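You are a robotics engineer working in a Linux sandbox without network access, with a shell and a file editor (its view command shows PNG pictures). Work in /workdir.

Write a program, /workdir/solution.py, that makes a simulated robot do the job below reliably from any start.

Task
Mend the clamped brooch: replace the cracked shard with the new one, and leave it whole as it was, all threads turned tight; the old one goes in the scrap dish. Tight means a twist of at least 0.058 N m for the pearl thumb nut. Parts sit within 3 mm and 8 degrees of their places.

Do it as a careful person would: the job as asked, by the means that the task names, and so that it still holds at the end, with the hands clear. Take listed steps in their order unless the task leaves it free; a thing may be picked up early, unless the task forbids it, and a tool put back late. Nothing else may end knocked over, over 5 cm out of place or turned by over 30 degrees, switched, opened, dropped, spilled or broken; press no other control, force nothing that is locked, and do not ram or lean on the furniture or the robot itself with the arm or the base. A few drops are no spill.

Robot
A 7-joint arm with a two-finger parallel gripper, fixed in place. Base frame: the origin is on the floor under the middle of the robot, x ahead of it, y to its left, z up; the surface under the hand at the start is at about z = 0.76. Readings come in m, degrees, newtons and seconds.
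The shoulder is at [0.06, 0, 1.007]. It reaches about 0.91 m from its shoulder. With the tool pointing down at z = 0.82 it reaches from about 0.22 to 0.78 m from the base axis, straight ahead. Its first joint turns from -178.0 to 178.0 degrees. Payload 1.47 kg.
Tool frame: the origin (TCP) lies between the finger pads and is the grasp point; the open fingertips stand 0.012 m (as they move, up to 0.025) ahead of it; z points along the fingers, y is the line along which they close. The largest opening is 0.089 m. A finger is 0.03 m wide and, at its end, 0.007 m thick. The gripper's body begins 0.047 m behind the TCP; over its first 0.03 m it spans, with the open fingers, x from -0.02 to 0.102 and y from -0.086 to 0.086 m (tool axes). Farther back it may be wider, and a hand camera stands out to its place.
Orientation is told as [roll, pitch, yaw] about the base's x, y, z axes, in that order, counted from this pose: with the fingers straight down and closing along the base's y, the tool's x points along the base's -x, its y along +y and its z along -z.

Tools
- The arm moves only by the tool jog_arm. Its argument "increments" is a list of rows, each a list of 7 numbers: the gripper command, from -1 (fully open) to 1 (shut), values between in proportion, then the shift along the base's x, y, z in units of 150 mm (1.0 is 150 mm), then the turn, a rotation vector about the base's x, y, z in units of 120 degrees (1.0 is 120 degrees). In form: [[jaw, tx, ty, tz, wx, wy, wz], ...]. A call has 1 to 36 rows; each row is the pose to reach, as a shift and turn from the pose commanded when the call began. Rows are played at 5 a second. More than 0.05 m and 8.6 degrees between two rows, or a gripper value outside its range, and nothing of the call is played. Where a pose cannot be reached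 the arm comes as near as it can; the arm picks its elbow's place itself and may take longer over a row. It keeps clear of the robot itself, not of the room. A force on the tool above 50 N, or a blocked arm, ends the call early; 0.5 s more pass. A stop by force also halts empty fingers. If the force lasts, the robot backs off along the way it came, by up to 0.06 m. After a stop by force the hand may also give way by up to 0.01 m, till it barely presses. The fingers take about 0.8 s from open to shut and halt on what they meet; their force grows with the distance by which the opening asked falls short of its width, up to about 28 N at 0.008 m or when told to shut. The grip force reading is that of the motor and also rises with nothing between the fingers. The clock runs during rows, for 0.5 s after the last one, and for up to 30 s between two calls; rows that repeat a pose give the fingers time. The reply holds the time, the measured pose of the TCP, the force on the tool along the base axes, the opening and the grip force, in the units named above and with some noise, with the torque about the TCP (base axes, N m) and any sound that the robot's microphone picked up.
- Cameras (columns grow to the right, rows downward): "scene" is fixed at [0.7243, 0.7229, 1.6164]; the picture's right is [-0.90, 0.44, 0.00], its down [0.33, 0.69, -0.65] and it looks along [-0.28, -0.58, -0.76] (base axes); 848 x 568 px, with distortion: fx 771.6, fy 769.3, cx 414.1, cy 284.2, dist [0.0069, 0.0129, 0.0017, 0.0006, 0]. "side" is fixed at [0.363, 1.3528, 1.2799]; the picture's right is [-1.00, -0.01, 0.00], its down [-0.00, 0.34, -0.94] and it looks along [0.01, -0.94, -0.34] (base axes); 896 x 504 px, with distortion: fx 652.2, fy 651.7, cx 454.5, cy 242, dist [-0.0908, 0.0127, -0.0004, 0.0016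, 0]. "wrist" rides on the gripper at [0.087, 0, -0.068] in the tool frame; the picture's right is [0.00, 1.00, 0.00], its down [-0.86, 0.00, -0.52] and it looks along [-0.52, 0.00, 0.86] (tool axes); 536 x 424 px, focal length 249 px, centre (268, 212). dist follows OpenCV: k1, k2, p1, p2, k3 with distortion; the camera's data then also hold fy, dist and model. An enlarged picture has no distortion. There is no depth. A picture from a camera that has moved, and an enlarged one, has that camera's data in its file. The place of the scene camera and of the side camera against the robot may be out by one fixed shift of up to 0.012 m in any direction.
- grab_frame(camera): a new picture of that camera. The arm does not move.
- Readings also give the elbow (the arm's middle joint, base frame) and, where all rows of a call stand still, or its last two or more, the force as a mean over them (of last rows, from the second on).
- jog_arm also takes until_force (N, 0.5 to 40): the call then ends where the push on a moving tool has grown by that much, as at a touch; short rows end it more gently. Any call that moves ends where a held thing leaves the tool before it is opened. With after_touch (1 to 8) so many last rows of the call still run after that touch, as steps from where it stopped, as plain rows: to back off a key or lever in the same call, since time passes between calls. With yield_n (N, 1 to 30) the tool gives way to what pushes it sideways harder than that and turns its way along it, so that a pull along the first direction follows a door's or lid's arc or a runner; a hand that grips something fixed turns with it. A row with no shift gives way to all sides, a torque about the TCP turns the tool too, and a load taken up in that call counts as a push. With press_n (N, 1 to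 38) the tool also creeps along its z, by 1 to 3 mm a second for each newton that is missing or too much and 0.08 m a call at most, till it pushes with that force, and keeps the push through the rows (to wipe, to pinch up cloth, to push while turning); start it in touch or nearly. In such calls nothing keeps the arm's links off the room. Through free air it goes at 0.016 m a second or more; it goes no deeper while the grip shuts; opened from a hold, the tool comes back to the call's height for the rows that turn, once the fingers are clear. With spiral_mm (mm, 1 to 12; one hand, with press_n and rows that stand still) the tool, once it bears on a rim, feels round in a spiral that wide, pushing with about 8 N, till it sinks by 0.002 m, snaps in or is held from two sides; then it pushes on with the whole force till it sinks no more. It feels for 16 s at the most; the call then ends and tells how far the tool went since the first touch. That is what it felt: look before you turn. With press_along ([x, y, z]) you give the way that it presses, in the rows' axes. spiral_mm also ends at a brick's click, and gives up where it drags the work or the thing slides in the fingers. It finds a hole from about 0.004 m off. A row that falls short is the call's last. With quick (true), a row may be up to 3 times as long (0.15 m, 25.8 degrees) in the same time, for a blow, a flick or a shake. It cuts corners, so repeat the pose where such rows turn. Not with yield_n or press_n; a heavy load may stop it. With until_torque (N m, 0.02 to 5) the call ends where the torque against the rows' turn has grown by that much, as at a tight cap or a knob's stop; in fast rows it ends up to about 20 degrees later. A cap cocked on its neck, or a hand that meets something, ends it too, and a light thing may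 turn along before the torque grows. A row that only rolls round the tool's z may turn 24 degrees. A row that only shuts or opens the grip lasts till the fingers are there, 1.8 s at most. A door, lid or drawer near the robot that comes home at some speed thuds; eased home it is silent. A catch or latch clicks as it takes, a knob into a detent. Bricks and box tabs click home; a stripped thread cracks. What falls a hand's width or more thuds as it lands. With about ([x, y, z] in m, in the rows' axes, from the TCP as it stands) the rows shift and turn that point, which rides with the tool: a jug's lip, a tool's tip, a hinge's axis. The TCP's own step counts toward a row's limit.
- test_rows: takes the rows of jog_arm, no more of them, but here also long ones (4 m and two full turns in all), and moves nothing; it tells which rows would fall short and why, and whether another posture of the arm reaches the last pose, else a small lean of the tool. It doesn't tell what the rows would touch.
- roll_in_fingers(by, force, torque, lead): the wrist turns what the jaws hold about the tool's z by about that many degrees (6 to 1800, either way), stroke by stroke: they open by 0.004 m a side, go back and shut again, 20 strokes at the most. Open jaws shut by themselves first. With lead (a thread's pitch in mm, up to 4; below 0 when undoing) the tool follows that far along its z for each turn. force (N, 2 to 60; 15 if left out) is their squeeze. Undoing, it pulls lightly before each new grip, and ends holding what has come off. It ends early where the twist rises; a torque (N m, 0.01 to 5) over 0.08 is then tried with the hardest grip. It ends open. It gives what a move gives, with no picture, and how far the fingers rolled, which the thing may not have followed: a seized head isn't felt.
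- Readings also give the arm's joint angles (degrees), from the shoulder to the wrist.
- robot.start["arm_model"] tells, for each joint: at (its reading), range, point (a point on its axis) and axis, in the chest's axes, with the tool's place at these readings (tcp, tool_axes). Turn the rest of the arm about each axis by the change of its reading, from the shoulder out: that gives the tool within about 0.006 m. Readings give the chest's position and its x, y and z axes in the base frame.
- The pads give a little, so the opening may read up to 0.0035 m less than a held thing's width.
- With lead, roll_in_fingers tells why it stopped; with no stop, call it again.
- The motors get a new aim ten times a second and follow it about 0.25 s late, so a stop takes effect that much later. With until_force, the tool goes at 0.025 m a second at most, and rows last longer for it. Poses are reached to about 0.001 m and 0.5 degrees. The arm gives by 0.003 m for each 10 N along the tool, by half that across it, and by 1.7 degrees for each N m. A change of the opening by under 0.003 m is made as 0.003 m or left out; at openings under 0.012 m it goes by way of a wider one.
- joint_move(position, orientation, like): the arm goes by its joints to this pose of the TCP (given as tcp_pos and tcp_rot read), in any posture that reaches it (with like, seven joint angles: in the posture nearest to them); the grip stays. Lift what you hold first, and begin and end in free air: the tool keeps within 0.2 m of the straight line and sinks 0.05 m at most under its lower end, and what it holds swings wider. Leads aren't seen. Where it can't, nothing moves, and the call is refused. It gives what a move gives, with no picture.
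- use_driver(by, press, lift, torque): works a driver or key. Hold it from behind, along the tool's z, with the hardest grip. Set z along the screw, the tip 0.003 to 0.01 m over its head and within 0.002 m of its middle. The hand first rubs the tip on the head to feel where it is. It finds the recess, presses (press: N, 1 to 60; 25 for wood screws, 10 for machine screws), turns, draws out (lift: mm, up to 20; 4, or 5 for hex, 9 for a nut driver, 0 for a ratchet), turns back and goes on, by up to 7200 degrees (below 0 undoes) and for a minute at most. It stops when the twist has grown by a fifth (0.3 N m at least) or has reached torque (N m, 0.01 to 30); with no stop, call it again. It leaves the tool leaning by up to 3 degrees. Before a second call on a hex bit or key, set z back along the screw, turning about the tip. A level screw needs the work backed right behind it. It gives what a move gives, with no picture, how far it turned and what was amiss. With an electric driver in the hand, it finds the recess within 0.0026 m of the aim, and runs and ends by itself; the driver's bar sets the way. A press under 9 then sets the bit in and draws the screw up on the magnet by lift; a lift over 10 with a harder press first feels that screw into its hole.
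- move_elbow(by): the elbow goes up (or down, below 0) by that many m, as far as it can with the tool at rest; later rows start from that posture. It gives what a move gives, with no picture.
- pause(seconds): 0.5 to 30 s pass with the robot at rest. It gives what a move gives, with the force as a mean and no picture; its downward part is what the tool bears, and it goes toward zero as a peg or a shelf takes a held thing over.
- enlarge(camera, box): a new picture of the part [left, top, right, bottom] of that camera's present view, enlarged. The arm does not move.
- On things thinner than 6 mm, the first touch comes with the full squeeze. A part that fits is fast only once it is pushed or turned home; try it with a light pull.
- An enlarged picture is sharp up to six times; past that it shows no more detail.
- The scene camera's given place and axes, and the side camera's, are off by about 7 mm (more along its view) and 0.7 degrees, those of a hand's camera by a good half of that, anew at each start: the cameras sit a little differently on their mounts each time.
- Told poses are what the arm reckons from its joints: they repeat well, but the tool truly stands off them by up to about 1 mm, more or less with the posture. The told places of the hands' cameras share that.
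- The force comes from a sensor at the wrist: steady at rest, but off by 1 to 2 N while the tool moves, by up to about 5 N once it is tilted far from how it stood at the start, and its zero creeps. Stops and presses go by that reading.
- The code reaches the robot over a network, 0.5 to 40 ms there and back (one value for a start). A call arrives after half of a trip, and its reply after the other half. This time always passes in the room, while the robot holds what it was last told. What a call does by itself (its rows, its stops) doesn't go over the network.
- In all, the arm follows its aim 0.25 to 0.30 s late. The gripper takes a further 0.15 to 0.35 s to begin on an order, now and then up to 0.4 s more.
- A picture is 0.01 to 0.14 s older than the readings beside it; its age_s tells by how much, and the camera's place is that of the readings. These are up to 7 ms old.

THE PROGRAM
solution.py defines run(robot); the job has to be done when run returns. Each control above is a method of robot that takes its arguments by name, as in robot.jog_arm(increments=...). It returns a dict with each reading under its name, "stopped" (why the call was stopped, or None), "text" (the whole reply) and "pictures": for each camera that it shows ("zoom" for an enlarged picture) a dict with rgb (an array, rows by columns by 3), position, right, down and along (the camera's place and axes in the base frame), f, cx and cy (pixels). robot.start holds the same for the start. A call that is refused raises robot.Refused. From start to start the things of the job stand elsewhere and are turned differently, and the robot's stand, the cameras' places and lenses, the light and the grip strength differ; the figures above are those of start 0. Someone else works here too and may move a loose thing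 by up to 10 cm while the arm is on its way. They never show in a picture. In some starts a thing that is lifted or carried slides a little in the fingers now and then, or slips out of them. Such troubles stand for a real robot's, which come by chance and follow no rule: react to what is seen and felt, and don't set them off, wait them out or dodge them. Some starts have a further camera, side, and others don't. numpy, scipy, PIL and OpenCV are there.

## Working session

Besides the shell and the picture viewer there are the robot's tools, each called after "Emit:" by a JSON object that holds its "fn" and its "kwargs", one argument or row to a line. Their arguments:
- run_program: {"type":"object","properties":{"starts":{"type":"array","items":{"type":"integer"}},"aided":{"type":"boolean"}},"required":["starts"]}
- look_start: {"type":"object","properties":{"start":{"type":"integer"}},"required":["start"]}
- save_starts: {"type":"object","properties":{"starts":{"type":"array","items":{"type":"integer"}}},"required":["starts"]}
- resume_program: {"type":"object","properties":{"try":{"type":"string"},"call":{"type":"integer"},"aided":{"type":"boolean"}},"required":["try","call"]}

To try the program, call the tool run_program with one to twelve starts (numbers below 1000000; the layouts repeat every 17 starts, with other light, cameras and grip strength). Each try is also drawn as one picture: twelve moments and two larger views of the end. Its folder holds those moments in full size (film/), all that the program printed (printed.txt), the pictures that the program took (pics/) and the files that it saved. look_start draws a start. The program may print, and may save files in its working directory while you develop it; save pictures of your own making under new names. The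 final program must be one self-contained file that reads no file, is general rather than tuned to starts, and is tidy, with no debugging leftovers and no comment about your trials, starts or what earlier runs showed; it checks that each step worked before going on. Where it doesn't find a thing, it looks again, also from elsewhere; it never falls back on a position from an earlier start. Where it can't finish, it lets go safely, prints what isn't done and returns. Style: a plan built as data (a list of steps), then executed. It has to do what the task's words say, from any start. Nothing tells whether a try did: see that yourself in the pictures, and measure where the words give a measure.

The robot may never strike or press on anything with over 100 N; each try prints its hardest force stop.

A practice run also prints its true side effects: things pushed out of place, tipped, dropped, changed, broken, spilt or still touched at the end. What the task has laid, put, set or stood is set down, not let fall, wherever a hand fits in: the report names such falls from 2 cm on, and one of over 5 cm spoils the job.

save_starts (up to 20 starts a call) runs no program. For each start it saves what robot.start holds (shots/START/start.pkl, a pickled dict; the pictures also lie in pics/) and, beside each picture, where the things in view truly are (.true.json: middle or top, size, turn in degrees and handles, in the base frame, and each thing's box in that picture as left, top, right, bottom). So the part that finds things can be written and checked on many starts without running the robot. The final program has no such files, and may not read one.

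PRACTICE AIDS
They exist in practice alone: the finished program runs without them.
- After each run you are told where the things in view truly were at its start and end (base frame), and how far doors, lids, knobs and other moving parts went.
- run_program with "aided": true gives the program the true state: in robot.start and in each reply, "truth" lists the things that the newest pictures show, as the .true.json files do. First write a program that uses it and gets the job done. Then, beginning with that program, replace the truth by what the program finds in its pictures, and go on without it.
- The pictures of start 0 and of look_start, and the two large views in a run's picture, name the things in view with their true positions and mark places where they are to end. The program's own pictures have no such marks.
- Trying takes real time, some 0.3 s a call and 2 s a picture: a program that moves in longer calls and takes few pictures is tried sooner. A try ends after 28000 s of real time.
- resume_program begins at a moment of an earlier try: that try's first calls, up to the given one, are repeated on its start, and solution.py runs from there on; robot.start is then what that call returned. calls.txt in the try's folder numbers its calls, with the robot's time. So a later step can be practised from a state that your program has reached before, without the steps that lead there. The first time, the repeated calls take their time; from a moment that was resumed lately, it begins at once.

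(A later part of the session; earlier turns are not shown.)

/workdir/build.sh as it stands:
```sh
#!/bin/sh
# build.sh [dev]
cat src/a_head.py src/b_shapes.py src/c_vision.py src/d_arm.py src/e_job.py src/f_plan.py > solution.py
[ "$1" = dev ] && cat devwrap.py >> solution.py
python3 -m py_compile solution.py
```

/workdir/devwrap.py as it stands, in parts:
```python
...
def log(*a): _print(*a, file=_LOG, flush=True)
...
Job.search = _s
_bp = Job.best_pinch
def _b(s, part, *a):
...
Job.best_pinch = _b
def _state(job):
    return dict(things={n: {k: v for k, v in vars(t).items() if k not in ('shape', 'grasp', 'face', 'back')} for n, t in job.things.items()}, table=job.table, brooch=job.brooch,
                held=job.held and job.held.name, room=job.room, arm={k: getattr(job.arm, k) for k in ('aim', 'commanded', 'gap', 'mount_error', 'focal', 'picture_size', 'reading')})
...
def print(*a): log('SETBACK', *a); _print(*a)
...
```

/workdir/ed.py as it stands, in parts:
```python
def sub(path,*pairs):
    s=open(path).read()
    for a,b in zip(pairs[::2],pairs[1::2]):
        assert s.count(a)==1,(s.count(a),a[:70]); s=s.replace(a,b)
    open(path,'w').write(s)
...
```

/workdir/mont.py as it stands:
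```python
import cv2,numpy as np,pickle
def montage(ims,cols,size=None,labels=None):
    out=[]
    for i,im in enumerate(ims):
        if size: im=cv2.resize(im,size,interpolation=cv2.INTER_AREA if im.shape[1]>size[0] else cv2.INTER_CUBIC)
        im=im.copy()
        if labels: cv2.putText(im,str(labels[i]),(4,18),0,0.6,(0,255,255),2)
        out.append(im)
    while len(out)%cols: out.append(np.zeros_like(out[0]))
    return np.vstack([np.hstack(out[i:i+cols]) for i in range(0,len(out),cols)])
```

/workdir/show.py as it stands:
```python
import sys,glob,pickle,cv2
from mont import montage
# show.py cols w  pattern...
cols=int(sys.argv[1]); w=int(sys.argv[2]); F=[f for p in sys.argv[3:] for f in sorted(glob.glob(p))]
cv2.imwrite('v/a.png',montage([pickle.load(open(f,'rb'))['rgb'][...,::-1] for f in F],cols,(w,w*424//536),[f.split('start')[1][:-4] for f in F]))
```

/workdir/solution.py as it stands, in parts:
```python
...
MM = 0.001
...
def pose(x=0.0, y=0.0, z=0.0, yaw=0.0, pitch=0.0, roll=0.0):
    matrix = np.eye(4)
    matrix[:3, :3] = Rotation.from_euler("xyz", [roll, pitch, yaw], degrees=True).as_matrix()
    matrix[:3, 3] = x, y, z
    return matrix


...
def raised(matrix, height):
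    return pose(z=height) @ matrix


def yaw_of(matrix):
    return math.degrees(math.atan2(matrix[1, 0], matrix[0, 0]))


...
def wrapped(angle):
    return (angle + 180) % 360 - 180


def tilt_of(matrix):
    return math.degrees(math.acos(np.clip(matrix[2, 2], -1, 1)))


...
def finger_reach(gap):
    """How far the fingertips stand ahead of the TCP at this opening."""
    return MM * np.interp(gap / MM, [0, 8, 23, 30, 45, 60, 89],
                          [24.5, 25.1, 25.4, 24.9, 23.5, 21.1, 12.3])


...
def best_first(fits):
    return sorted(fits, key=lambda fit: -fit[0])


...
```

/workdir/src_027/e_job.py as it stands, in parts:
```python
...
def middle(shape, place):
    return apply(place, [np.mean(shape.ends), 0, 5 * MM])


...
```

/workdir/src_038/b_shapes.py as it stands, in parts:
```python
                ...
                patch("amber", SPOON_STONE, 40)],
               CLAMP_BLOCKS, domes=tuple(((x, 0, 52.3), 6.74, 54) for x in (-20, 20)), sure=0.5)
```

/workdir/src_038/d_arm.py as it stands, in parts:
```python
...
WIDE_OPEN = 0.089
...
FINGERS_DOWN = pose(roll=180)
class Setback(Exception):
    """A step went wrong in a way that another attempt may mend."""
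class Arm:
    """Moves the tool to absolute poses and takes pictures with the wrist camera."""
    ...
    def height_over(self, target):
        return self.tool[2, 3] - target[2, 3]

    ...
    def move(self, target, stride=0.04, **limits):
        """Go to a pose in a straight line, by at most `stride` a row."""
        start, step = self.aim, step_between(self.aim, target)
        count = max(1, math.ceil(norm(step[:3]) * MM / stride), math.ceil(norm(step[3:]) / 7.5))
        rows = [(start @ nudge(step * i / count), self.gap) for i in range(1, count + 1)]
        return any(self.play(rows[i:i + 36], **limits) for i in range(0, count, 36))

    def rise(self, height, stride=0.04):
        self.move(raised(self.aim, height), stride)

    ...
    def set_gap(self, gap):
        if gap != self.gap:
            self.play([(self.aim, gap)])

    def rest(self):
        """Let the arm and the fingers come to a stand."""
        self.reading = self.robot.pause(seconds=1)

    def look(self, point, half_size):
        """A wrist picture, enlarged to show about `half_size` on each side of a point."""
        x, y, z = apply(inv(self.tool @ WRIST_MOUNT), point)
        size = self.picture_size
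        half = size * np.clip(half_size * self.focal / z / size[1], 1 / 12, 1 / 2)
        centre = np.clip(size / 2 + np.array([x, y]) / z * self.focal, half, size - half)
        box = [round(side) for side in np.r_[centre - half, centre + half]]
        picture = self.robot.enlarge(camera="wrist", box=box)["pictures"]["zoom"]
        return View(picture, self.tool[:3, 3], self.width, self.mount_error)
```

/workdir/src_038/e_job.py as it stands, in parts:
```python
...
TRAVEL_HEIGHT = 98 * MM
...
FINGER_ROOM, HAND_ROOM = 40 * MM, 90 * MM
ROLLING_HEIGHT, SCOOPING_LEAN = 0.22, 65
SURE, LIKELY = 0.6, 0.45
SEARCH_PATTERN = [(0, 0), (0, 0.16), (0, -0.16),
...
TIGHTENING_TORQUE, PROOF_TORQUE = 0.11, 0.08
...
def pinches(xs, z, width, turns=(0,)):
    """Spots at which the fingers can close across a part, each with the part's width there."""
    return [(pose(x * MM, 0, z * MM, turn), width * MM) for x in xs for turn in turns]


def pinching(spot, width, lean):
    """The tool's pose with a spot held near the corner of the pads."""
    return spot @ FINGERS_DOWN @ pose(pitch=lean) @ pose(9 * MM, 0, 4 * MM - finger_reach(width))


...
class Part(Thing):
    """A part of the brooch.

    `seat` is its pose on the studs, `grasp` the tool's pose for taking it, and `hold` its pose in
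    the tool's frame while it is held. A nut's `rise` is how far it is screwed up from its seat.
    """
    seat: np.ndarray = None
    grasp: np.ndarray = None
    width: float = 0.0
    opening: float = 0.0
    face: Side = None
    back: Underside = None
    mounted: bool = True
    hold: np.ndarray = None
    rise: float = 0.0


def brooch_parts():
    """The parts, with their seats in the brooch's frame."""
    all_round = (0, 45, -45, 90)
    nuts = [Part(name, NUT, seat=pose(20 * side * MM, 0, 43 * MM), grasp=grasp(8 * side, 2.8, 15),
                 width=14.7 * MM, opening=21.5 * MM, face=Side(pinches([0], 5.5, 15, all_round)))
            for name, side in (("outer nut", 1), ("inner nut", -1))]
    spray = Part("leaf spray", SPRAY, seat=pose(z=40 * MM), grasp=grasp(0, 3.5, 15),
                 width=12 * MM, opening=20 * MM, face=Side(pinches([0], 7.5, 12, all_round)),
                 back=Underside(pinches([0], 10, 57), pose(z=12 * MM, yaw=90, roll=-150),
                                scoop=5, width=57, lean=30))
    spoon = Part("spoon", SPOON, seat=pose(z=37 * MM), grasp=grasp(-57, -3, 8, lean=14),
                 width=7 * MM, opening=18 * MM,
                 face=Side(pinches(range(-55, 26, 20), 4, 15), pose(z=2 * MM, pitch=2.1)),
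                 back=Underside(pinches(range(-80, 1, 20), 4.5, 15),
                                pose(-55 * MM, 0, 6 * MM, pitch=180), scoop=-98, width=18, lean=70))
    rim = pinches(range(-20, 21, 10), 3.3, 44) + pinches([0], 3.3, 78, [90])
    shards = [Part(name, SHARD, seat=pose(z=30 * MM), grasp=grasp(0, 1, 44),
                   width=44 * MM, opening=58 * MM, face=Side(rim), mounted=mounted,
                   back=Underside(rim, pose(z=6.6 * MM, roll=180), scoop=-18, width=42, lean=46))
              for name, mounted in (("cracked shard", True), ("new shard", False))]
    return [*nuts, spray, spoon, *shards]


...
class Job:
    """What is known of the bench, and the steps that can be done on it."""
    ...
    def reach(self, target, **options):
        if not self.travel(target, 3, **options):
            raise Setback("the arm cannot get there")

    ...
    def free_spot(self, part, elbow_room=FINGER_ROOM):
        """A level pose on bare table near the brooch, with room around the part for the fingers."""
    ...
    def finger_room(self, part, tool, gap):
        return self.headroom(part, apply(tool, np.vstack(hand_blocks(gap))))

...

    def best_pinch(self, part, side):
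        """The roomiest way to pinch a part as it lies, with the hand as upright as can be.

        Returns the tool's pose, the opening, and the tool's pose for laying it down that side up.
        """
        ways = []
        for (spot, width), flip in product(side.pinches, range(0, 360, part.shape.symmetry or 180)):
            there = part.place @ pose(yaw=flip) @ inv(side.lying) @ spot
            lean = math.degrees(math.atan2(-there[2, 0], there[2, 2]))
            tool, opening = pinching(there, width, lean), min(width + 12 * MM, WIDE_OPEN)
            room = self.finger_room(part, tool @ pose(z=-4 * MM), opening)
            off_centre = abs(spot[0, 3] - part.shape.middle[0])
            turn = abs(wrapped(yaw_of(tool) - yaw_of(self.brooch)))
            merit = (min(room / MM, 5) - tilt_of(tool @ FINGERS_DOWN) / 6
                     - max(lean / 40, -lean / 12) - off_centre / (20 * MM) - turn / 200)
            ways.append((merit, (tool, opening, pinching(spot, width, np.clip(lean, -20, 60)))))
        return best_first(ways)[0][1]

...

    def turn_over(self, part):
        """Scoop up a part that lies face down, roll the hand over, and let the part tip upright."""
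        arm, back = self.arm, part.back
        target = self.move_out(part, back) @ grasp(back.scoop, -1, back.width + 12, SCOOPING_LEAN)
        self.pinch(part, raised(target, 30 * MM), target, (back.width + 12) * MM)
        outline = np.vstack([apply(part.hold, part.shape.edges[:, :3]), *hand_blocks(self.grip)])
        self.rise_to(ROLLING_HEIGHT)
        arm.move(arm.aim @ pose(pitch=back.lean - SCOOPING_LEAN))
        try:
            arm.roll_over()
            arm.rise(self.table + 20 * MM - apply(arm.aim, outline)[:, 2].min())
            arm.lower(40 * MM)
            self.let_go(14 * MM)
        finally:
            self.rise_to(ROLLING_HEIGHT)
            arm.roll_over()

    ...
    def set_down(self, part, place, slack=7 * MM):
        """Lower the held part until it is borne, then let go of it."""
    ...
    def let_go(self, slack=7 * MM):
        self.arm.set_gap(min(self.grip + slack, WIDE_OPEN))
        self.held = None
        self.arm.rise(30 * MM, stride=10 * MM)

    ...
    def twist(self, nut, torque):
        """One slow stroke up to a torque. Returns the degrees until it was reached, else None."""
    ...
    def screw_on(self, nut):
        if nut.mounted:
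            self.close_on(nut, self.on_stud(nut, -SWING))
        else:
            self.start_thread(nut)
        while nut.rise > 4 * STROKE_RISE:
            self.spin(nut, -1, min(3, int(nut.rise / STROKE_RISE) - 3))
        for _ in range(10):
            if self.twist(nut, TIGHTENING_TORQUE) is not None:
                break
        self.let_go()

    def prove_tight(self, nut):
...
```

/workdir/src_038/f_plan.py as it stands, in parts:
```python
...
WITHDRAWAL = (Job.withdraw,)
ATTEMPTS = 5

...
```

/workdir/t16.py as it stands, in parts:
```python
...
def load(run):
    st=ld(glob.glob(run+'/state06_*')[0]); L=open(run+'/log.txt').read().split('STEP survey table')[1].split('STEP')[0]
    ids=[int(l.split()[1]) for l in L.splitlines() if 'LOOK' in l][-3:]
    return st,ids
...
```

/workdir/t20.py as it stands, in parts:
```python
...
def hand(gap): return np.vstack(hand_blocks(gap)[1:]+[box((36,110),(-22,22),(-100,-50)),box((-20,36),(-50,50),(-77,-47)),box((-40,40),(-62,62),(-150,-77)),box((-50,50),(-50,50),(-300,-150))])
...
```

View /workdir/v/a.png

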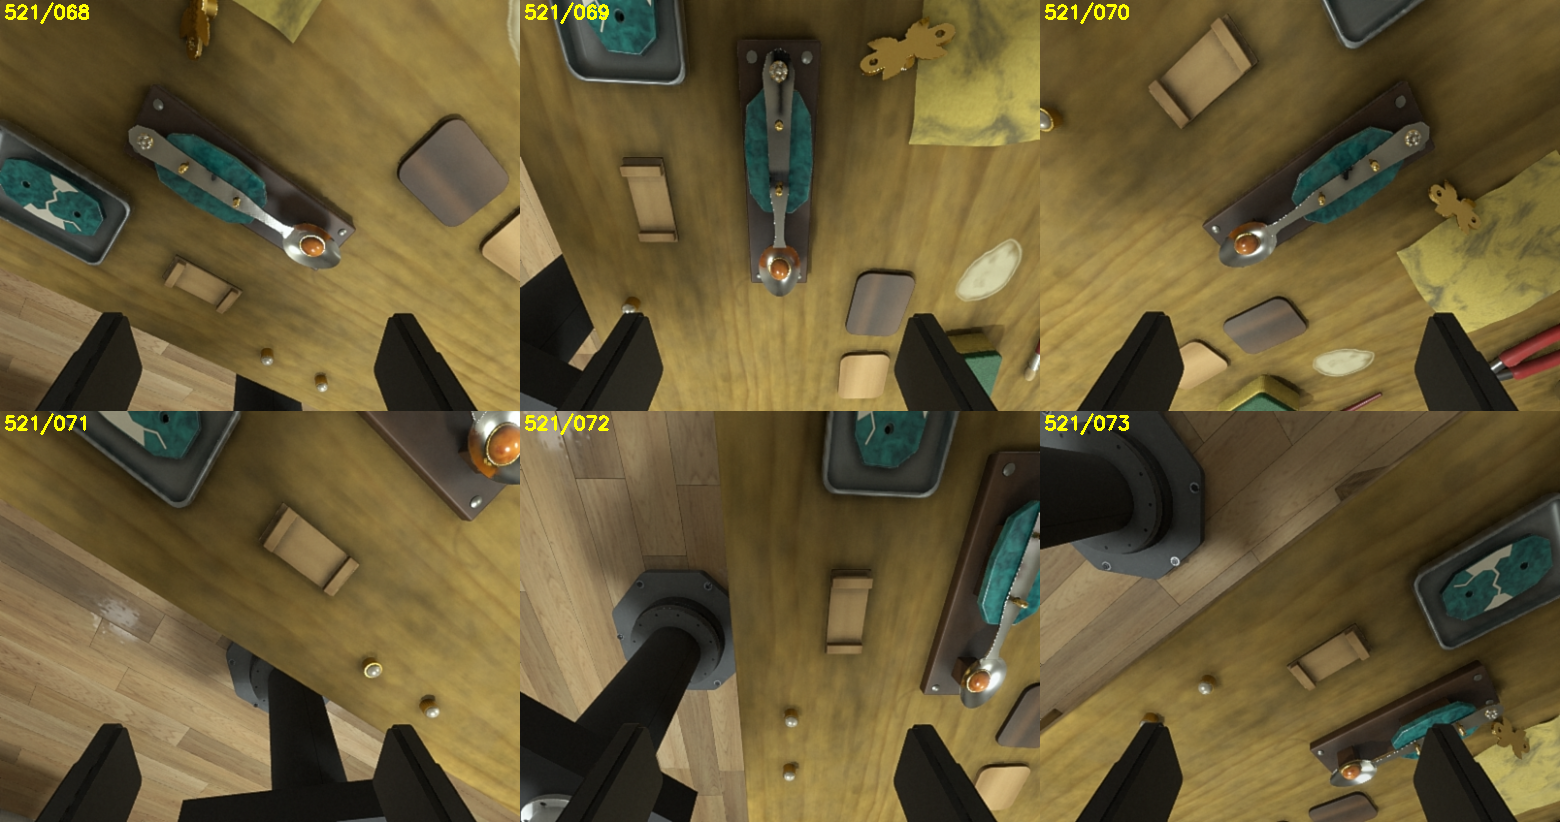

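```bash
cd /workdir && cat ed.py && cat > /tmp/e1.py <<'EOF'
from ed import *
sub('src/b_shapes.py', 'for x in (-20, 20)), sure=0.5)', 'for x in (-20, 20)), sure=0.42)')
J='src/e_job.py'
sub(J, 'pinches(range(-55, 26, 20), 4, 15)', 'pinches(range(-35, 26, 20), 4, 15)')
sub(J, 'pinches(range(-80, 1, 20), 4.5, 15)', 'pinches(range(-80, -19, 20), 4.5, 15)')
sub(J, '''    rise: float = 0.0


def brooch_parts''', '''    rise: float = 0.0
    failed_pinches: int = 0


def brooch_parts''')
s=open(J).read()
a=s.index('    def best_pinch'); b=s.index('    def turn_over')
s=s[:a]+'''    def ways_to_pinch(self, part, side):
        """Ways to pinch a part as it lies, first those with much room and an upright hand.

        Each is the tool's pose, the opening, and the tool's pose for laying it down that side up.
        """
        ways = []
        for (spot, width), flip in product(side.pinches, range(0, 360, part.shape.symmetry or 180)):
            there = part.place @ pose(yaw=flip) @ inv(side.lying) @ spot
            lean = math.degrees(math.atan2(-there[2, 0], there[2, 2]))
            roll, play = math.asin(there[2, 1]), PAD_PLAY / width
            tool = pinching(there, width, lean, -math.degrees(np.clip(roll, -play, play)))
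            opening = min(width + 12 * MM, WIDE_OPEN)
            room = self.finger_room(part, tool @ pose(z=-4 * MM), opening)
            off_centre = abs(spot[0, 3] - part.shape.middle[0])
            turn = abs(wrapped(yaw_of(tool) - yaw_of(self.brooch)))
            merit = (min(room / MM, 5) - 10 * abs(roll) - max(lean / 40, -lean / 12)
                     - off_centre / (20 * MM) - turn / 200)
            ways.append((merit, (tool, opening, pinching(spot, width, np.clip(lean, -20, 60)))))
        return [way for _, way in best_first(ways)]

    def pinch(self, part, start, target, opening):
        """Feel the way from one pose to another, take the part there, and lift it alone."""
        arm, part.settled = self.arm, False
        arm.set_gap(opening)
        self.reach(start)
        unladen = arm.load()
        if arm.move(target, 1.2 * MM, until_force=2):
            if arm.height_over(target) > 6 * MM:
                raise Setback(f"the fingers met something above the {part.name}")
            arm.rise(1 * MM)
        arm.set_gap(0)
        if arm.width < 4 * MM:
            raise Setback(f"the fingers missed the {part.name}")
        self.grip, part.hold = arm.width, inv(arm.tool) @ part.place
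        arm.rise(24 * MM, stride=3 * MM)
        if arm.load() - unladen > HEAVIEST_PART:
            raise Setback(f"something else came along with the {part.name}")
        self.held = part

    def move_out(self, part, side):
        """Lay a part that is askew or hemmed in on open table. Returns the spot."""
        ways = self.ways_to_pinch(part, side)
        target, opening, laying = ways[part.failed_pinches % len(ways)]
        part.failed_pinches += 1
        self.pinch(part, target @ pose(z=-30 * MM), target, opening)
        part.hold, part.failed_pinches = inv(laying) @ side.lying, 0
        spot = self.free_spot(part, HAND_ROOM)
        self.reach(raised(spot @ laying, 0.06), height=TRAVEL_HEIGHT + part.shape.radius / 2)
        self.set_down(part, spot @ side.lying)
        return spot

'''+s[b:]
open(J,'w').write(s)
sub(J, '''def pinching(spot, width, lean):
    """The tool's pose with a spot held near the corner of the pads."""
    return spot @ FINGERS_DOWN @ pose(pitch=lean) @ pose(9 * MM, 0, 4 * MM - finger_reach(width))''',
'''def pinching(spot, width, lean, roll=0):
    """The tool's pose with a spot held near the corner of the pads."""
    corner = pose(-9 * MM, 0, finger_reach(width) - 4 * MM)
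    return spot @ FINGERS_DOWN @ pose(pitch=lean, roll=roll) @ inv(corner)''')
sub(J, 'SURE, LIKELY = 0.6, 0.45', 'PAD_PLAY, HEAVIEST_PART = 6 * MM, 1.2\nSURE, LIKELY = 0.6, 0.45')
sub('src/d_arm.py', '''    def look(self''', '''    def load(self):
        """The downward force on the tool at rest."""
        self.rest()
        return -self.reading["force"][2]

    def look(self''')
sub('src/f_plan.py', 'ATTEMPTS = 5', 'ATTEMPTS = 8')
s=open('devwrap.py').read()
a=s.index('_bp = Job.best_pinch'); b=s.index('def _state')
s=s[:a]+'''_bp = Job.ways_to_pinch
def _b(s, part, *a):
    r = _bp(s, part, *a); tool, opening, laying = r[part.failed_pinches % len(r)]
    log('    PINCH', part.failed_pinches, 'at', (inv(part.place) @ tool @ pose(-.009, 0, .02))[:3, 3] * 1000, 'open', round(opening * 1000), 'roll', round(tilt_of(tool @ FINGERS_DOWN)), 'turn', round(wrapped(yaw_of(tool) - yaw_of(s.brooch))), 'lay', round(tilt_of(laying @ FINGERS_DOWN)), 'room', round(s.finger_room(part, tool @ pose(z=-4 * MM), opening) * 1000, 1))
    return r
Job.ways_to_pinch = _b
_ld = Arm.load
def _d(s): r = _ld(s); log('    LOAD', r); return r
Arm.load = _d
'''+s[b:]
open('devwrap.py','w').write(s)
EOF
PYTHONPATH=. python3 /tmp/e1.py && ./build.sh && cat > /tmp/t.py <<'EOF'
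import sys; sys.path.insert(0,'/workdir')
from solution import *
np.set_printoptions(suppress=True, precision=2)
for p,r in ((0,20),(15,20),(15,-20),(-20,10),(30,0)):
    there=pose(yaw=40,pitch=p,roll=r); width=.015
    lean = math.degrees(math.atan2(-there[2, 0], there[2, 2]))
    roll, play = math.asin(there[2, 1]), PAD_PLAY / width
    for k in (0,-math.degrees(np.clip(roll, -play, play))):
        tool = pinching(there, width, lean, k); print(p,r,round(k),round(tilt_of(tool@FINGERS_DOWN),1), tool[:3,2])
EOF
python3 /tmp/t.py
```

```text
def sub(path,*pairs):
    s=open(path).read()
    for a,b in zip(pairs[::2],pairs[1::2]):
        assert s.count(a)==1,(s.count(a),a[:70]); s=s.replace(a,b)
    open(path,'w').write(s)
def between(path,a,b,new):
    s=open(path).read(); i=s.index(a); j=s.index(b,i); open(path,'w').write(s[:i]+new+s[j:])
0 20 0 20.0 [-0.22  0.26 -0.94]
0 20 -20 0.0 [ 0. -0. -1.]
15 20 0 19.3 [-0.19  0.27 -0.94]
15 20 -19 0.0 [ 0.  0. -1.]
15 -20 0 19.3 [ 0.24 -0.23 -0.94]
15 -20 19 0.0 [ 0. -0. -1.]
-20 10 0 9.4 [-0.11  0.12 -0.99]
-20 10 -9 0.0 [ 0. -0. -1.]
30 0 0 0.0 [-0. -0. -1.]
30 0 0 0.0 [-0. -0. -1.]
```

```bash
cd /workdir && export OMP_NUM_THREADS=1 OPENBLAS_NUM_THREADS=1 && ./build.sh dev && cat torture2.py >> solution.py && python3 smoke.py 2>&1 | tail -4
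```

```text
set aside outer nut: the outer nut is not squarely between the fingers
set aside outer nut: the outer nut is nowhere to be seen
Not done: set aside outer nut, set aside inner nut, set aside leaf spray, set aside spoon, scrap cracked shard, mount new shard, mount spoon, mount leaf spray, screw on inner nut, screw on outer nut, prove tight inner nut, prove tight outer nut, inspect
calls 81 looks 32
```

Emit:
{"fn": "run_program", "kwargs": {
  "starts": [522,523,524,531],
  "aided": true
}}

```text
start 522: the program ran to its end; ended at 2323 s after 698 calls; force stops 0; side effects: none; picture: runs/040_start522/film.png
truly, at the start (base frame, m): new shard middle [0.328, 0.431, 0.774], turned -101.0 degrees; jewelled spoon middle [0.45, 0.435, 0.798], turned -90.0 degrees; leaf spray middle [0.45, 0.463, 0.806], turned -90.0 degrees; pearl thumb nut middle [0.45, 0.483, 0.811], turned -90.0 degrees; pearl thumb nut middle [0.45, 0.443, 0.811], turned -90.0 degrees; cracked shard middle [0.45, 0.463, 0.793], turned -90.0 degrees; scrap dish top [0.319, 0.558, 0.764], turned -76.0 degrees; shard rest middle [0.328, 0.431, 0.765], turned -105.0 degrees; wood blank middle [0.55, 0.31, 0.763], turned -94.0 degrees; scrap dish middle [0.319, 0.558, 0.768], turned -76.0 degrees; wood blank middle [0.55, 0.2, 0.763], turned -87.0 degrees; sponge middle [0.65, 0.22, 0.776]
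truly, at the end (base frame, m): new shard middle [0.45, 0.463, 0.793], turned -90.0 degrees; jewelled spoon middle [0.456, 0.43, 0.778], turned -6.0 degrees; leaf spray middle [0.452, 0.229, 0.766], turned -90.0 degrees; pearl thumb nut middle [0.532, 0.405, 0.768], turned -57.0 degrees; pearl thumb nut middle [0.3, 0.317, 0.768], turned -56.0 degrees; cracked shard middle [0.318, 0.558, 0.767], turned -78.0 degrees; scrap dish top [0.319, 0.558, 0.764], turned -76.0 degrees; polishing cloth middle [0.61, 0.54, 0.761], its own corners [[0.532, 0.603, 0.761], [0.546, 0.465, 0.761], [0.684, 0.481, 0.761], [0.668, 0.618, 0.761]], 96% lying open; scrap dish middle [0.319, 0.558, 0.768], turned -76.0 degrees; shard rest middle [0.328, 0.431, 0.765], turned -105.0 degrees; wood blank middle [0.55, 0.31, 0.763], turned -94.0 degrees; pliers middle [0.748, 0.518, 0.768], turned -85.0 degrees; wood blank middle [0.55, 0.2, 0.763], turned -87.0 degrees; sponge middle [0.65, 0.22, 0.776]; dial middle [0.85, 0.57, 0.808], turned to 0.0 degrees (shut 0.0, open 355.0); glue brush middle [0.735, 0.28, 0.765], turned -82.0 degrees
truly, parts that move: dial turns from 0 (shut) to 355 (open) degrees: 0 at the start, 0 to 0 on the way, 0 at the end; cement box flap turns from 0 (shut) to 150 (open) degrees: -0 at the start, -0 to -0 on the way, -0 at the end
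set aside leaf spray: stopped in row 6: the held thing left the tool; the commanded pose is now the measured one
set aside spoon: injected drop
mount spoon: injected drop
mount spoon: stopped in row 1: the held thing left the tool; the commanded pose is now the measured one
mount spoon: stopped in row 9: the held thing left the tool; the commanded pose is now the measured one
mount spoon: the spoon is nowhere to be seen
mount spoon: the spoon is nowhere to be seen
mount spoon: the spoon is nowhere to be seen
mount spoon: the spoon is nowhere to be seen
mount spoon: the spoon is nowhere to be seen
Not done: mount spoon, mount leaf spray, screw on inner nut, screw on outer nut, prove tight inner nut, prove tight outer nut, inspect

start 523: the program ran to its end; ended at 1587 s after 712 calls; force stops 0; side effects: none; picture: runs/040_start523/film.png
truly, at the start (base frame, m): new shard middle [0.372, 0.333, 0.774], turned -78.0 degrees; jewelled spoon middle [0.45, 0.385, 0.798], turned -90.0 degrees; leaf spray middle [0.45, 0.413, 0.806], turned -90.0 degrees; pearl thumb nut middle [0.45, 0.433, 0.811], turned -90.0 degrees; pearl thumb nut middle [0.45, 0.393, 0.811], turned -90.0 degrees; cracked shard middle [0.45, 0.413, 0.793], turned -90.0 degrees; scrap dish top [0.338, 0.515, 0.764], turned -72.0 degrees; shard rest middle [0.372, 0.333, 0.765], turned -82.0 degrees; scrap dish middle [0.338, 0.515, 0.768], turned -72.0 degrees; wood blank middle [0.55, 0.26, 0.763], turned -94.0 degrees; polishing cloth middle [0.61, 0.49, 0.761], its own corners [[0.532, 0.553, 0.761], [0.546, 0.415, 0.761], [0.684, 0.431, 0.761], [0.668, 0.568, 0.761]], 96% lying open
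truly, at the end (base frame, m): new shard middle [0.451, 0.413, 0.793], turned -90.0 degrees; jewelled spoon middle [0.45, 0.385, 0.798], turned -90.0 degrees; leaf spray middle [0.451, 0.413, 0.806], turned 90.0 degrees; pearl thumb nut middle [0.45, 0.433, 0.811], turned -37.0 degrees; pearl thumb nut middle [0.45, 0.393, 0.811], turned -31.0 degrees; cracked shard middle [0.337, 0.515, 0.767], turned -73.0 degrees; scrap dish top [0.337, 0.515, 0.764], turned -72.0 degrees; shard rest middle [0.372, 0.333, 0.765], turned -82.0 degrees; scrap dish middle [0.337, 0.515, 0.768], turned -72.0 degrees; polishing cloth middle [0.61, 0.49, 0.761], its own corners [[0.532, 0.553, 0.761], [0.546, 0.415, 0.761], [0.684, 0.431, 0.761], [0.668, 0.568, 0.761]], 96% lying open; wood blank middle [0.55, 0.26, 0.763], turned -94.0 degrees; wood blank middle [0.55, 0.15, 0.763], turned -87.0 degrees; pliers middle [0.748, 0.468, 0.768], turned -85.0 degrees; sponge middle [0.65, 0.17, 0.776]; glue brush middle [0.735, 0.23, 0.765], turned -82.0 degrees; dial middle [0.85, 0.52, 0.808], turned to 0.0 degrees (shut 0.0, open 355.0)
truly, parts that move: dial turns from 0 (shut) to 355 (open) degrees: 0 at the start, 0 to 0 on the way, 0 at the end; cement box flap turns from 0 (shut) to 150 (open) degrees: -0 at the start, -0 to -0 on the way, -0 at the end
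scrap cracked shard: stopped in row 9: the held thing left the tool; the commanded pose is now the measured one
scrap cracked shard: injected drop
mount new shard: injected drop
mount spoon: injected drop
mount leaf spray: injected drop
mount leaf spray: stopped in row 3: the held thing left the tool; the commanded pose is now the measured one
The brooch is mended.

start 524: the program ran to its end; ended at 1038 s after 463 calls; force stops 0; side effects: none; picture: runs/040_start524/film.png
truly, at the start (base frame, m): new shard middle [0.287, 0.445, 0.774], turned -70.0 degrees; jewelled spoon middle [0.4, 0.485, 0.798], turned -90.0 degrees; leaf spray middle [0.4, 0.513, 0.806], turned -90.0 degrees; pearl thumb nut middle [0.4, 0.533, 0.811], turned -90.0 degrees; pearl thumb nut middle [0.4, 0.493, 0.811], turned -90.0 degrees; cracked shard middle [0.4, 0.513, 0.793], turned -90.0 degrees; scrap dish top [0.304, 0.605, 0.764], turned -81.0 degrees; wood blank middle [0.5, 0.25, 0.763], turned -87.0 degrees; sponge middle [0.6, 0.27, 0.776]; wood blank middle [0.5, 0.36, 0.763], turned -94.0 degrees; cement box flap middle [0.67, 0.096, 0.771], turned to -0.0 degrees (shut 0.0, open 150.0); shard rest middle [0.287, 0.445, 0.765], turned -74.0 degrees
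truly, at the end (base frame, m): new shard middle [0.4, 0.513, 0.793], turned -90.0 degrees; jewelled spoon middle [0.4, 0.486, 0.798], turned -90.0 degrees; leaf spray middle [0.4, 0.513, 0.806], turned -90.0 degrees; pearl thumb nut middle [0.4, 0.533, 0.811], turned -31.0 degrees; pearl thumb nut middle [0.4, 0.493, 0.811], turned -28.0 degrees; cracked shard middle [0.304, 0.606, 0.767], turned -83.0 degrees; scrap dish top [0.304, 0.605, 0.764], turned -81.0 degrees; shard rest middle [0.287, 0.445, 0.765], turned -74.0 degrees; scrap dish middle [0.304, 0.605, 0.768], turned -81.0 degrees; polishing cloth middle [0.56, 0.59, 0.761], its own corners [[0.482, 0.653, 0.761], [0.496, 0.515, 0.761], [0.634, 0.531, 0.761], [0.618, 0.668, 0.761]], 96% lying open; wood blank middle [0.5, 0.36, 0.763], turned -94.0 degrees; wood blank middle [0.5, 0.25, 0.763], turned -87.0 degrees; pliers middle [0.698, 0.568, 0.768], turned -85.0 degrees; sponge middle [0.6, 0.27, 0.776]; glue brush middle [0.685, 0.33, 0.765], turned -82.0 degrees; dial middle [0.8, 0.62, 0.808], turned to 0.0 degrees (shut 0.0, open 355.0)
truly, parts that move: cement box flap turns from 0 (shut) to 150 (open) degrees: -0 at the start, -0 to -0 on the way, -0 at the end; dial turns from 0 (shut) to 355 (open) degrees: 0 at the start, 0 to 0 on the way, 0 at the end
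set aside spoon: injected drop
mount spoon: injected drop
The brooch is mended.

start 531: the program ran to its end; ended at 1622 s after 715 calls; force stops 0; side effects: none; picture: runs/040_start531/film.png
truly, at the start (base frame, m): new shard middle [0.261, 0.428, 0.774], turned -107.0 degrees; jewelled spoon middle [0.4, 0.435, 0.798], turned -90.0 degrees; leaf spray middle [0.4, 0.463, 0.806], turned -90.0 degrees; pearl thumb nut middle [0.4, 0.483, 0.811], turned -90.0 degrees; pearl thumb nut middle [0.4, 0.443, 0.811], turned -90.0 degrees; cracked shard middle [0.4, 0.463, 0.793], turned -90.0 degrees; scrap dish top [0.34, 0.562, 0.764], turned 67.0 degrees; shard rest middle [0.261, 0.428, 0.765], turned -111.0 degrees; scrap dish middle [0.34, 0.562, 0.768], turned 67.0 degrees; wood blank middle [0.5, 0.31, 0.763], turned -94.0 degrees; wood blank middle [0.5, 0.2, 0.763], turned -87.0 degrees; polishing cloth middle [0.56, 0.54, 0.761], its own corners [[0.482, 0.603, 0.761], [0.496, 0.465, 0.761], [0.634, 0.481, 0.761], [0.618, 0.618, 0.761]], 96% lying open
truly, at the end (base frame, m): new shard middle [0.4, 0.464, 0.793], turned -89.0 degrees; jewelled spoon middle [0.4, 0.436, 0.798], turned -90.0 degrees; leaf spray middle [0.4, 0.463, 0.806], turned -91.0 degrees; pearl thumb nut middle [0.4, 0.483, 0.811], turned -1.0 degrees; pearl thumb nut middle [0.4, 0.443, 0.811], turned -35.0 degrees; cracked shard middle [0.34, 0.563, 0.767], turned 66.0 degrees; scrap dish top [0.34, 0.562, 0.764], turned 67.0 degrees; scrap dish middle [0.34, 0.562, 0.768], turned 67.0 degrees; shard rest middle [0.261, 0.428, 0.765], turned -111.0 degrees; polishing cloth middle [0.56, 0.54, 0.761], its own corners [[0.482, 0.603, 0.761], [0.496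, 0.465, 0.761], [0.634, 0.481, 0.761], [0.618, 0.618, 0.761]], 96% lying open; wood blank middle [0.5, 0.31, 0.763], turned -94.0 degrees; wood blank middle [0.5, 0.2, 0.763], turned -87.0 degrees; pliers middle [0.698, 0.518, 0.768], turned -85.0 degrees; sponge middle [0.6, 0.22, 0.776]; glue brush middle [0.685, 0.28, 0.765], turned -82.0 degrees; dial middle [0.8, 0.57, 0.808], turned to 0.0 degrees (shut 0.0, open 355.0)
truly, parts that move: dial turns from 0 (shut) to 355 (open) degrees: 0 at the start, 0 to 0 on the way, 0 at the end; cement box flap turns from 0 (shut) to 150 (open) degrees: -0 at the start, -0 to -0 on the way, -0 at the end
set aside leaf spray: injected drop
set aside spoon: injected drop
scrap cracked shard: injected drop
mount spoon: injected drop
mount leaf spray: injected drop
mount leaf spray: stopped in row 6: the held thing left the tool; the commanded pose is now the measured one
mount leaf spray: the leaf spray does not sit in its place
screw on outer nut: injected drop
The brooch is mended.
```

```bash
cd /workdir && grep -n "ANYHOW\|TRUTH\|INJECT\|SETBACK\|PINCH\|LOAD" runs/040_start522/log.txt | sed -n '/row 1: the held/,$p' | head -24 | cut -c1-170; grep -n -A14 "SETBACK mount spoon: stopped in row 9" runs/040_start522/log.txt | grep LOOK; grep -h LOAD runs/040*/log.txt | awk '{printf "%s ", $2}'
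```

```text
391:SETBACK mount spoon: stopped in row 1: the held thing left the tool; the commanded pose is now the measured one
401:    ANYHOW r 0.1 [0.76, 0.76, 0.76, 0.76, 0.76] [447.6 414.  768.4] yaw -148 tilt 178 n [ -1.1  -3.4 -99.9]
408:    ANYHOW r 0.015 [0.72, 0.72, 0.72, 0.72, 0.72] [448.  413.8 768.4] yaw -148 tilt 176 n [  2.8  -5.8 -99.8]
409:    TRUTH [([0.448, 0.414, 0.774], 32.0, 180)]
410:    PINCH 0 at [25.  -0.1  0.3] open 27 roll 0 turn -58 lay 0 room -1.5
414:    LOAD 0.3
419:SETBACK mount spoon: stopped in row 9: the held thing left the tool; the commanded pose is now the measured one
429:    ANYHOW r 0.1 [0.66, 0.65, 0.64, 0.64, 0.64] [454.4 431.1 770.8] yaw 174 tilt 166 n [-22.7  10.4 -96.8]
436:    ANYHOW r 0.1 [0.42, 0.41, 0.41, 0.4, 0.4] [242.3 306.2 765.2] yaw 91 tilt 128 n [-78.8  -5.4 -61.4]
443:    ANYHOW r 0.1 [0.44, 0.44, 0.43, 0.41, 0.4] [476.  425.1 781.4] yaw 82 tilt 134 n [-67.8  25.  -69.1]
450:    ANYHOW r 0.1 [0.49, 0.47, 0.44, 0.43, 0.43] [251.1 135.4 791.4] yaw 87 tilt 138 n [ 63.3  20.1 -74.8]
457:    ANYHOW r 0.015 [0.34, 0.34, 0.33, 0.32, 0.31] [242.4 129.9 757.4] yaw 89 tilt 163 n [-28.2   6.  -95.8]
464:    ANYHOW r 0.015 [0.34, 0.31, 0.3, 0.3, 0.3] [242.8 138.5 756.9] yaw 89 tilt 164 n [-26.8   6.3 -96.1]
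471:    ANYHOW r 0.1 [0.32, 0.31, 0.3, 0.3, 0.3] [614.2 194.  786.4] yaw 106 tilt 141 n [-63.5  -2.3 -77.2]
478:    ANYHOW r 0.1 [0.49, 0.48, 0.48, 0.47, 0.46] [289.4 517.2 768.2] yaw 103 tilt 122 n [-82.9 -19.7 -52.4]
485:    ANYHOW r 0.015 [0.43, 0.42, 0.42, 0.42, 0.42] [288.1 521.8 768.3] yaw 102 tilt 123 n [-81.4 -19.9 -54.6]
492:    ANYHOW r 0.015 [0.45, 0.44, 0.43, 0.43, 0.42] [294.5 521.9 770.5] yaw 103 tilt 63 n [86.6 21.  45.4]
499:    ANYHOW r 0.1 [0.66, 0.66, 0.66, 0.65, 0.6] [454.5 430.7 773. ] yaw 173 tilt 167 n [-22.2  -2.8 -97.5]
506:    ANYHOW r 0.015 [0.39, 0.39, 0.38, 0.37, 0.35] [469.7 425.  779.9] yaw 86 tilt 129 n [-75.9  18.6 -62.4]
507:    TRUTH [([0.456, 0.43, 0.778], -6.0, 169)]
508:SETBACK mount spoon: the spoon is nowhere to be seen
516:    ANYHOW r 0.1 [0.64, 0.64, 0.64, 0.63, 0.62] [454.2 430.3 771.5] yaw 174 tilt 167 n [-22.7  -3.3 -97.3]
523:    ANYHOW r 0.1 [0.43, 0.42, 0.42, 0.4, 0.39] [242.9 305.9 763.3] yaw 91 tilt 134 n [-72.3  -5.1 -68.9]
530:    ANYHOW r 0.1 [0.45, 0.44, 0.41, 0.41, 0.4] [475.5 425.  780.2] yaw 83 tilt 136 n [-64.8  23.8 -72.3]
424-  LOOK 63 call 353
426-  LOOK 64 call 355
428-  LOOK 65 call 357
431-  LOOK 66 call 359
433-  LOOK 67 call 361
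0.1 0.4 0.3 -0.6 -0.1 -0.5 -0.1 -0.9 -0.3 -0.8 -0.2 -0.9 -0.4 -0.7 -0.8 -0.5 0.1 0.9 -0.0 0.5 0.2 0.8 -0.1 0.2 
```

```bash
cd /workdir && python3 show.py 3 520 runs/040_start522/06[0-5].pkl
```

```text
(no output)
```

View /workdir/v/a.png

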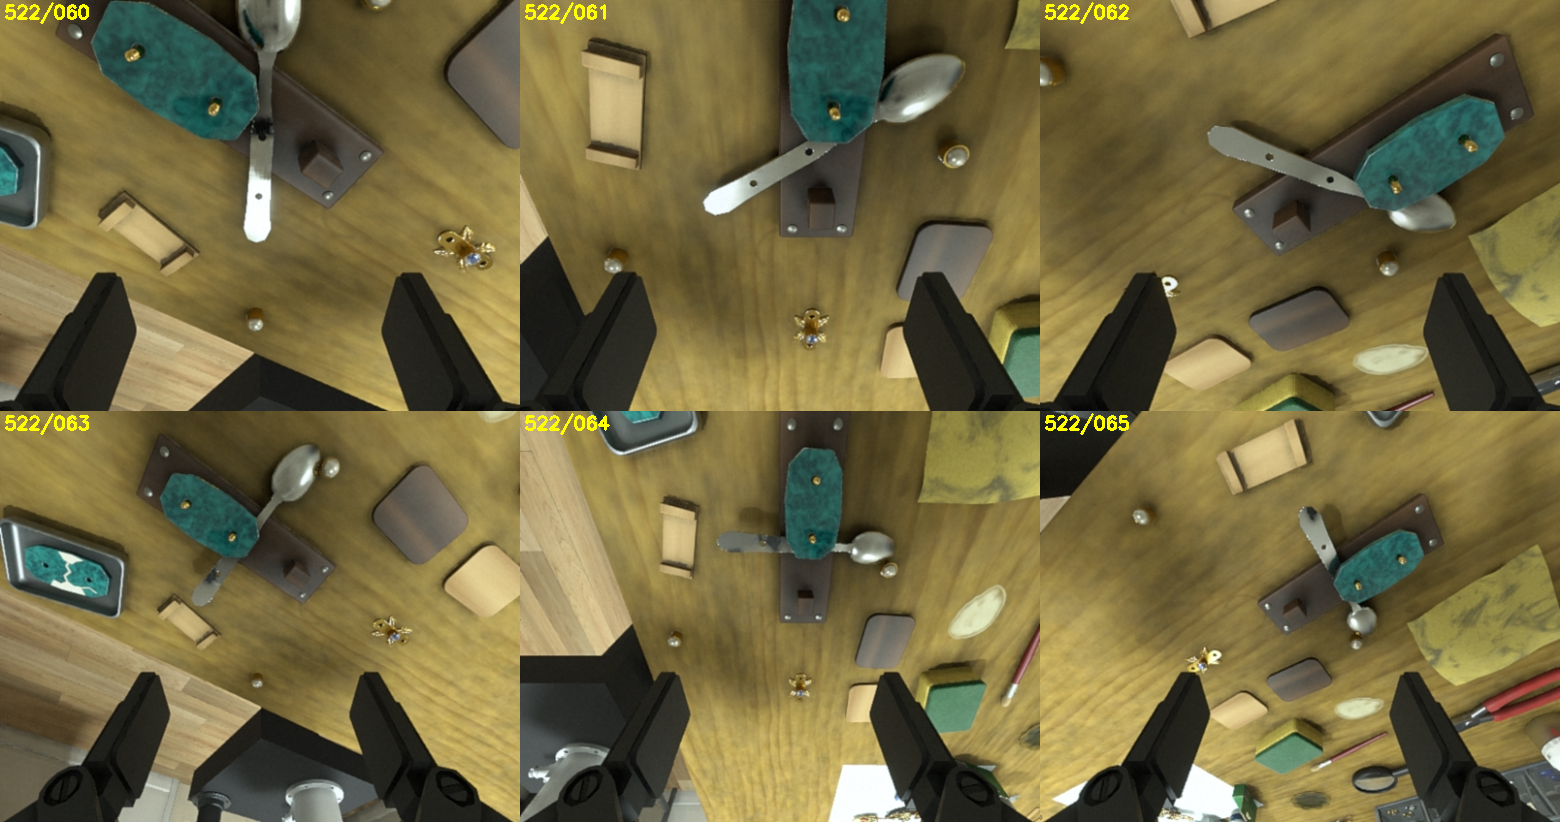

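```bash
cd /workdir && export OMP_NUM_THREADS=1 OPENBLAS_NUM_THREADS=1 && cat > /tmp/e2.py <<'EOF'
from ed import *
J='src/e_job.py'
sub(J, 'PAD_PLAY, HEAVIEST_PART = 6 * MM, 1.2', 'PAD_PLAY = 6 * MM\nHEAVIEST_LOAD = 1.4')
sub(J, '> HEAVIEST_PART', '> HEAVIEST_LOAD')
sub(J, '''        for _ in range(10):
            if self.twist(nut, TIGHTENING_TORQUE) is not None:
                break
        self.let_go()
''', '''        if all(self.twist(nut, TIGHTENING_TORQUE) is None for _ in range(10)):
            raise Setback(f"the {nut.name} does not come to a stop")
        self.let_go()
''')
EOF
PYTHONPATH=. python3 /tmp/e2.py && cat torture.py && ./build.sh dev && cat torture.py >> solution.py && python3 smoke.py 2>&1 | tail -3
```

```text
# ======== practice-only fault injection
import zlib as _zl
_T = dict(rng=None, budget=None, job=None, armed=False)
P_DROP, P_MOVE = 0.6, 0.5
_co2 = carry_out
def carry_out(job, step):
    if _T['rng'] is None: _T['rng'] = np.random.default_rng(_zl.crc32(job.arm.robot.start['pictures']['wrist']['rgb'].tobytes()))
    rng = _T['rng']; _T['job'] = job; _T['budget'] = None; name = step[0].__name__
    _T['armed'] = name in ('set_aside', 'scrap', 'mount', 'screw_on') and rng.random() < (0.9 if 'nut' in step[1] else 0.3)
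    if name in ('scrap', 'mount', 'screw_on') and not _T['armed'] and rng.random() < P_MOVE:
        t = job.dish if name == 'scrap' else job.things[step[1]]; a, d = rng.uniform(0, 6.28), rng.uniform(.02, .1)
        t.place = pose(d * math.cos(a), d * math.sin(a)) @ t.place; log('INJECT moved', t.name, round(d * 1000))
    return _co2(job, step)
_fe = Job.fetch
def _f(job, part):
    _fe(job, part)
    if _T['armed']: _T['armed'] = False; _T['budget'] = int(_T['rng'].integers(1, 7))
Job.fetch = _f
_play2 = Arm.play
def _p2(arm, rows, quick=False, **k):
    job = _T['job']
    if _T['budget'] is None or not job.held: return _play2(arm, rows, quick, **k)
    if len(rows) < _T['budget'] and not k:
        _T['budget'] -= len(rows); return _play2(arm, rows, quick, **k)
    head = [] if k else rows[:_T['budget']]; _T['budget'] = None
    if head: _play2(arm, head)
    at = inv(job.brooch) @ arm.tool @ job.held.hold
    log('INJECT drop', job.held.name, 'at', at[:3, 3] * 1000)
    _play2(arm, [(arm.aim, arm.width + .008)]); _play2(arm, [(arm.aim, 0)])
    raise Setback('injected drop')
Arm.play = _p2
set aside outer nut: the outer nut is nowhere to be seen
Not done: set aside outer nut, set aside inner nut, set aside leaf spray, set aside spoon, scrap cracked shard, mount new shard, mount spoon, mount leaf spray, screw on inner nut, screw on outer nut, prove tight inner nut, prove tight outer nut, inspect
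calls 81 looks 32
```

```bash
cd /workdir && export OMP_NUM_THREADS=1 OPENBLAS_NUM_THREADS=1 && sed -i "s/(0.9 if 'nut' in step\[1\] else 0.3)/0.5/; s/integers(1, 7)/integers(2, 11)/; s/P_DROP, P_MOVE = 0.6, 0.5/P_DROP, P_MOVE = 0.6, 0.25/" torture.py && ./build.sh dev && cat torture.py >> solution.py && python3 smoke.py 2>&1 | tail -1
```

```text
calls 81 looks 32
```

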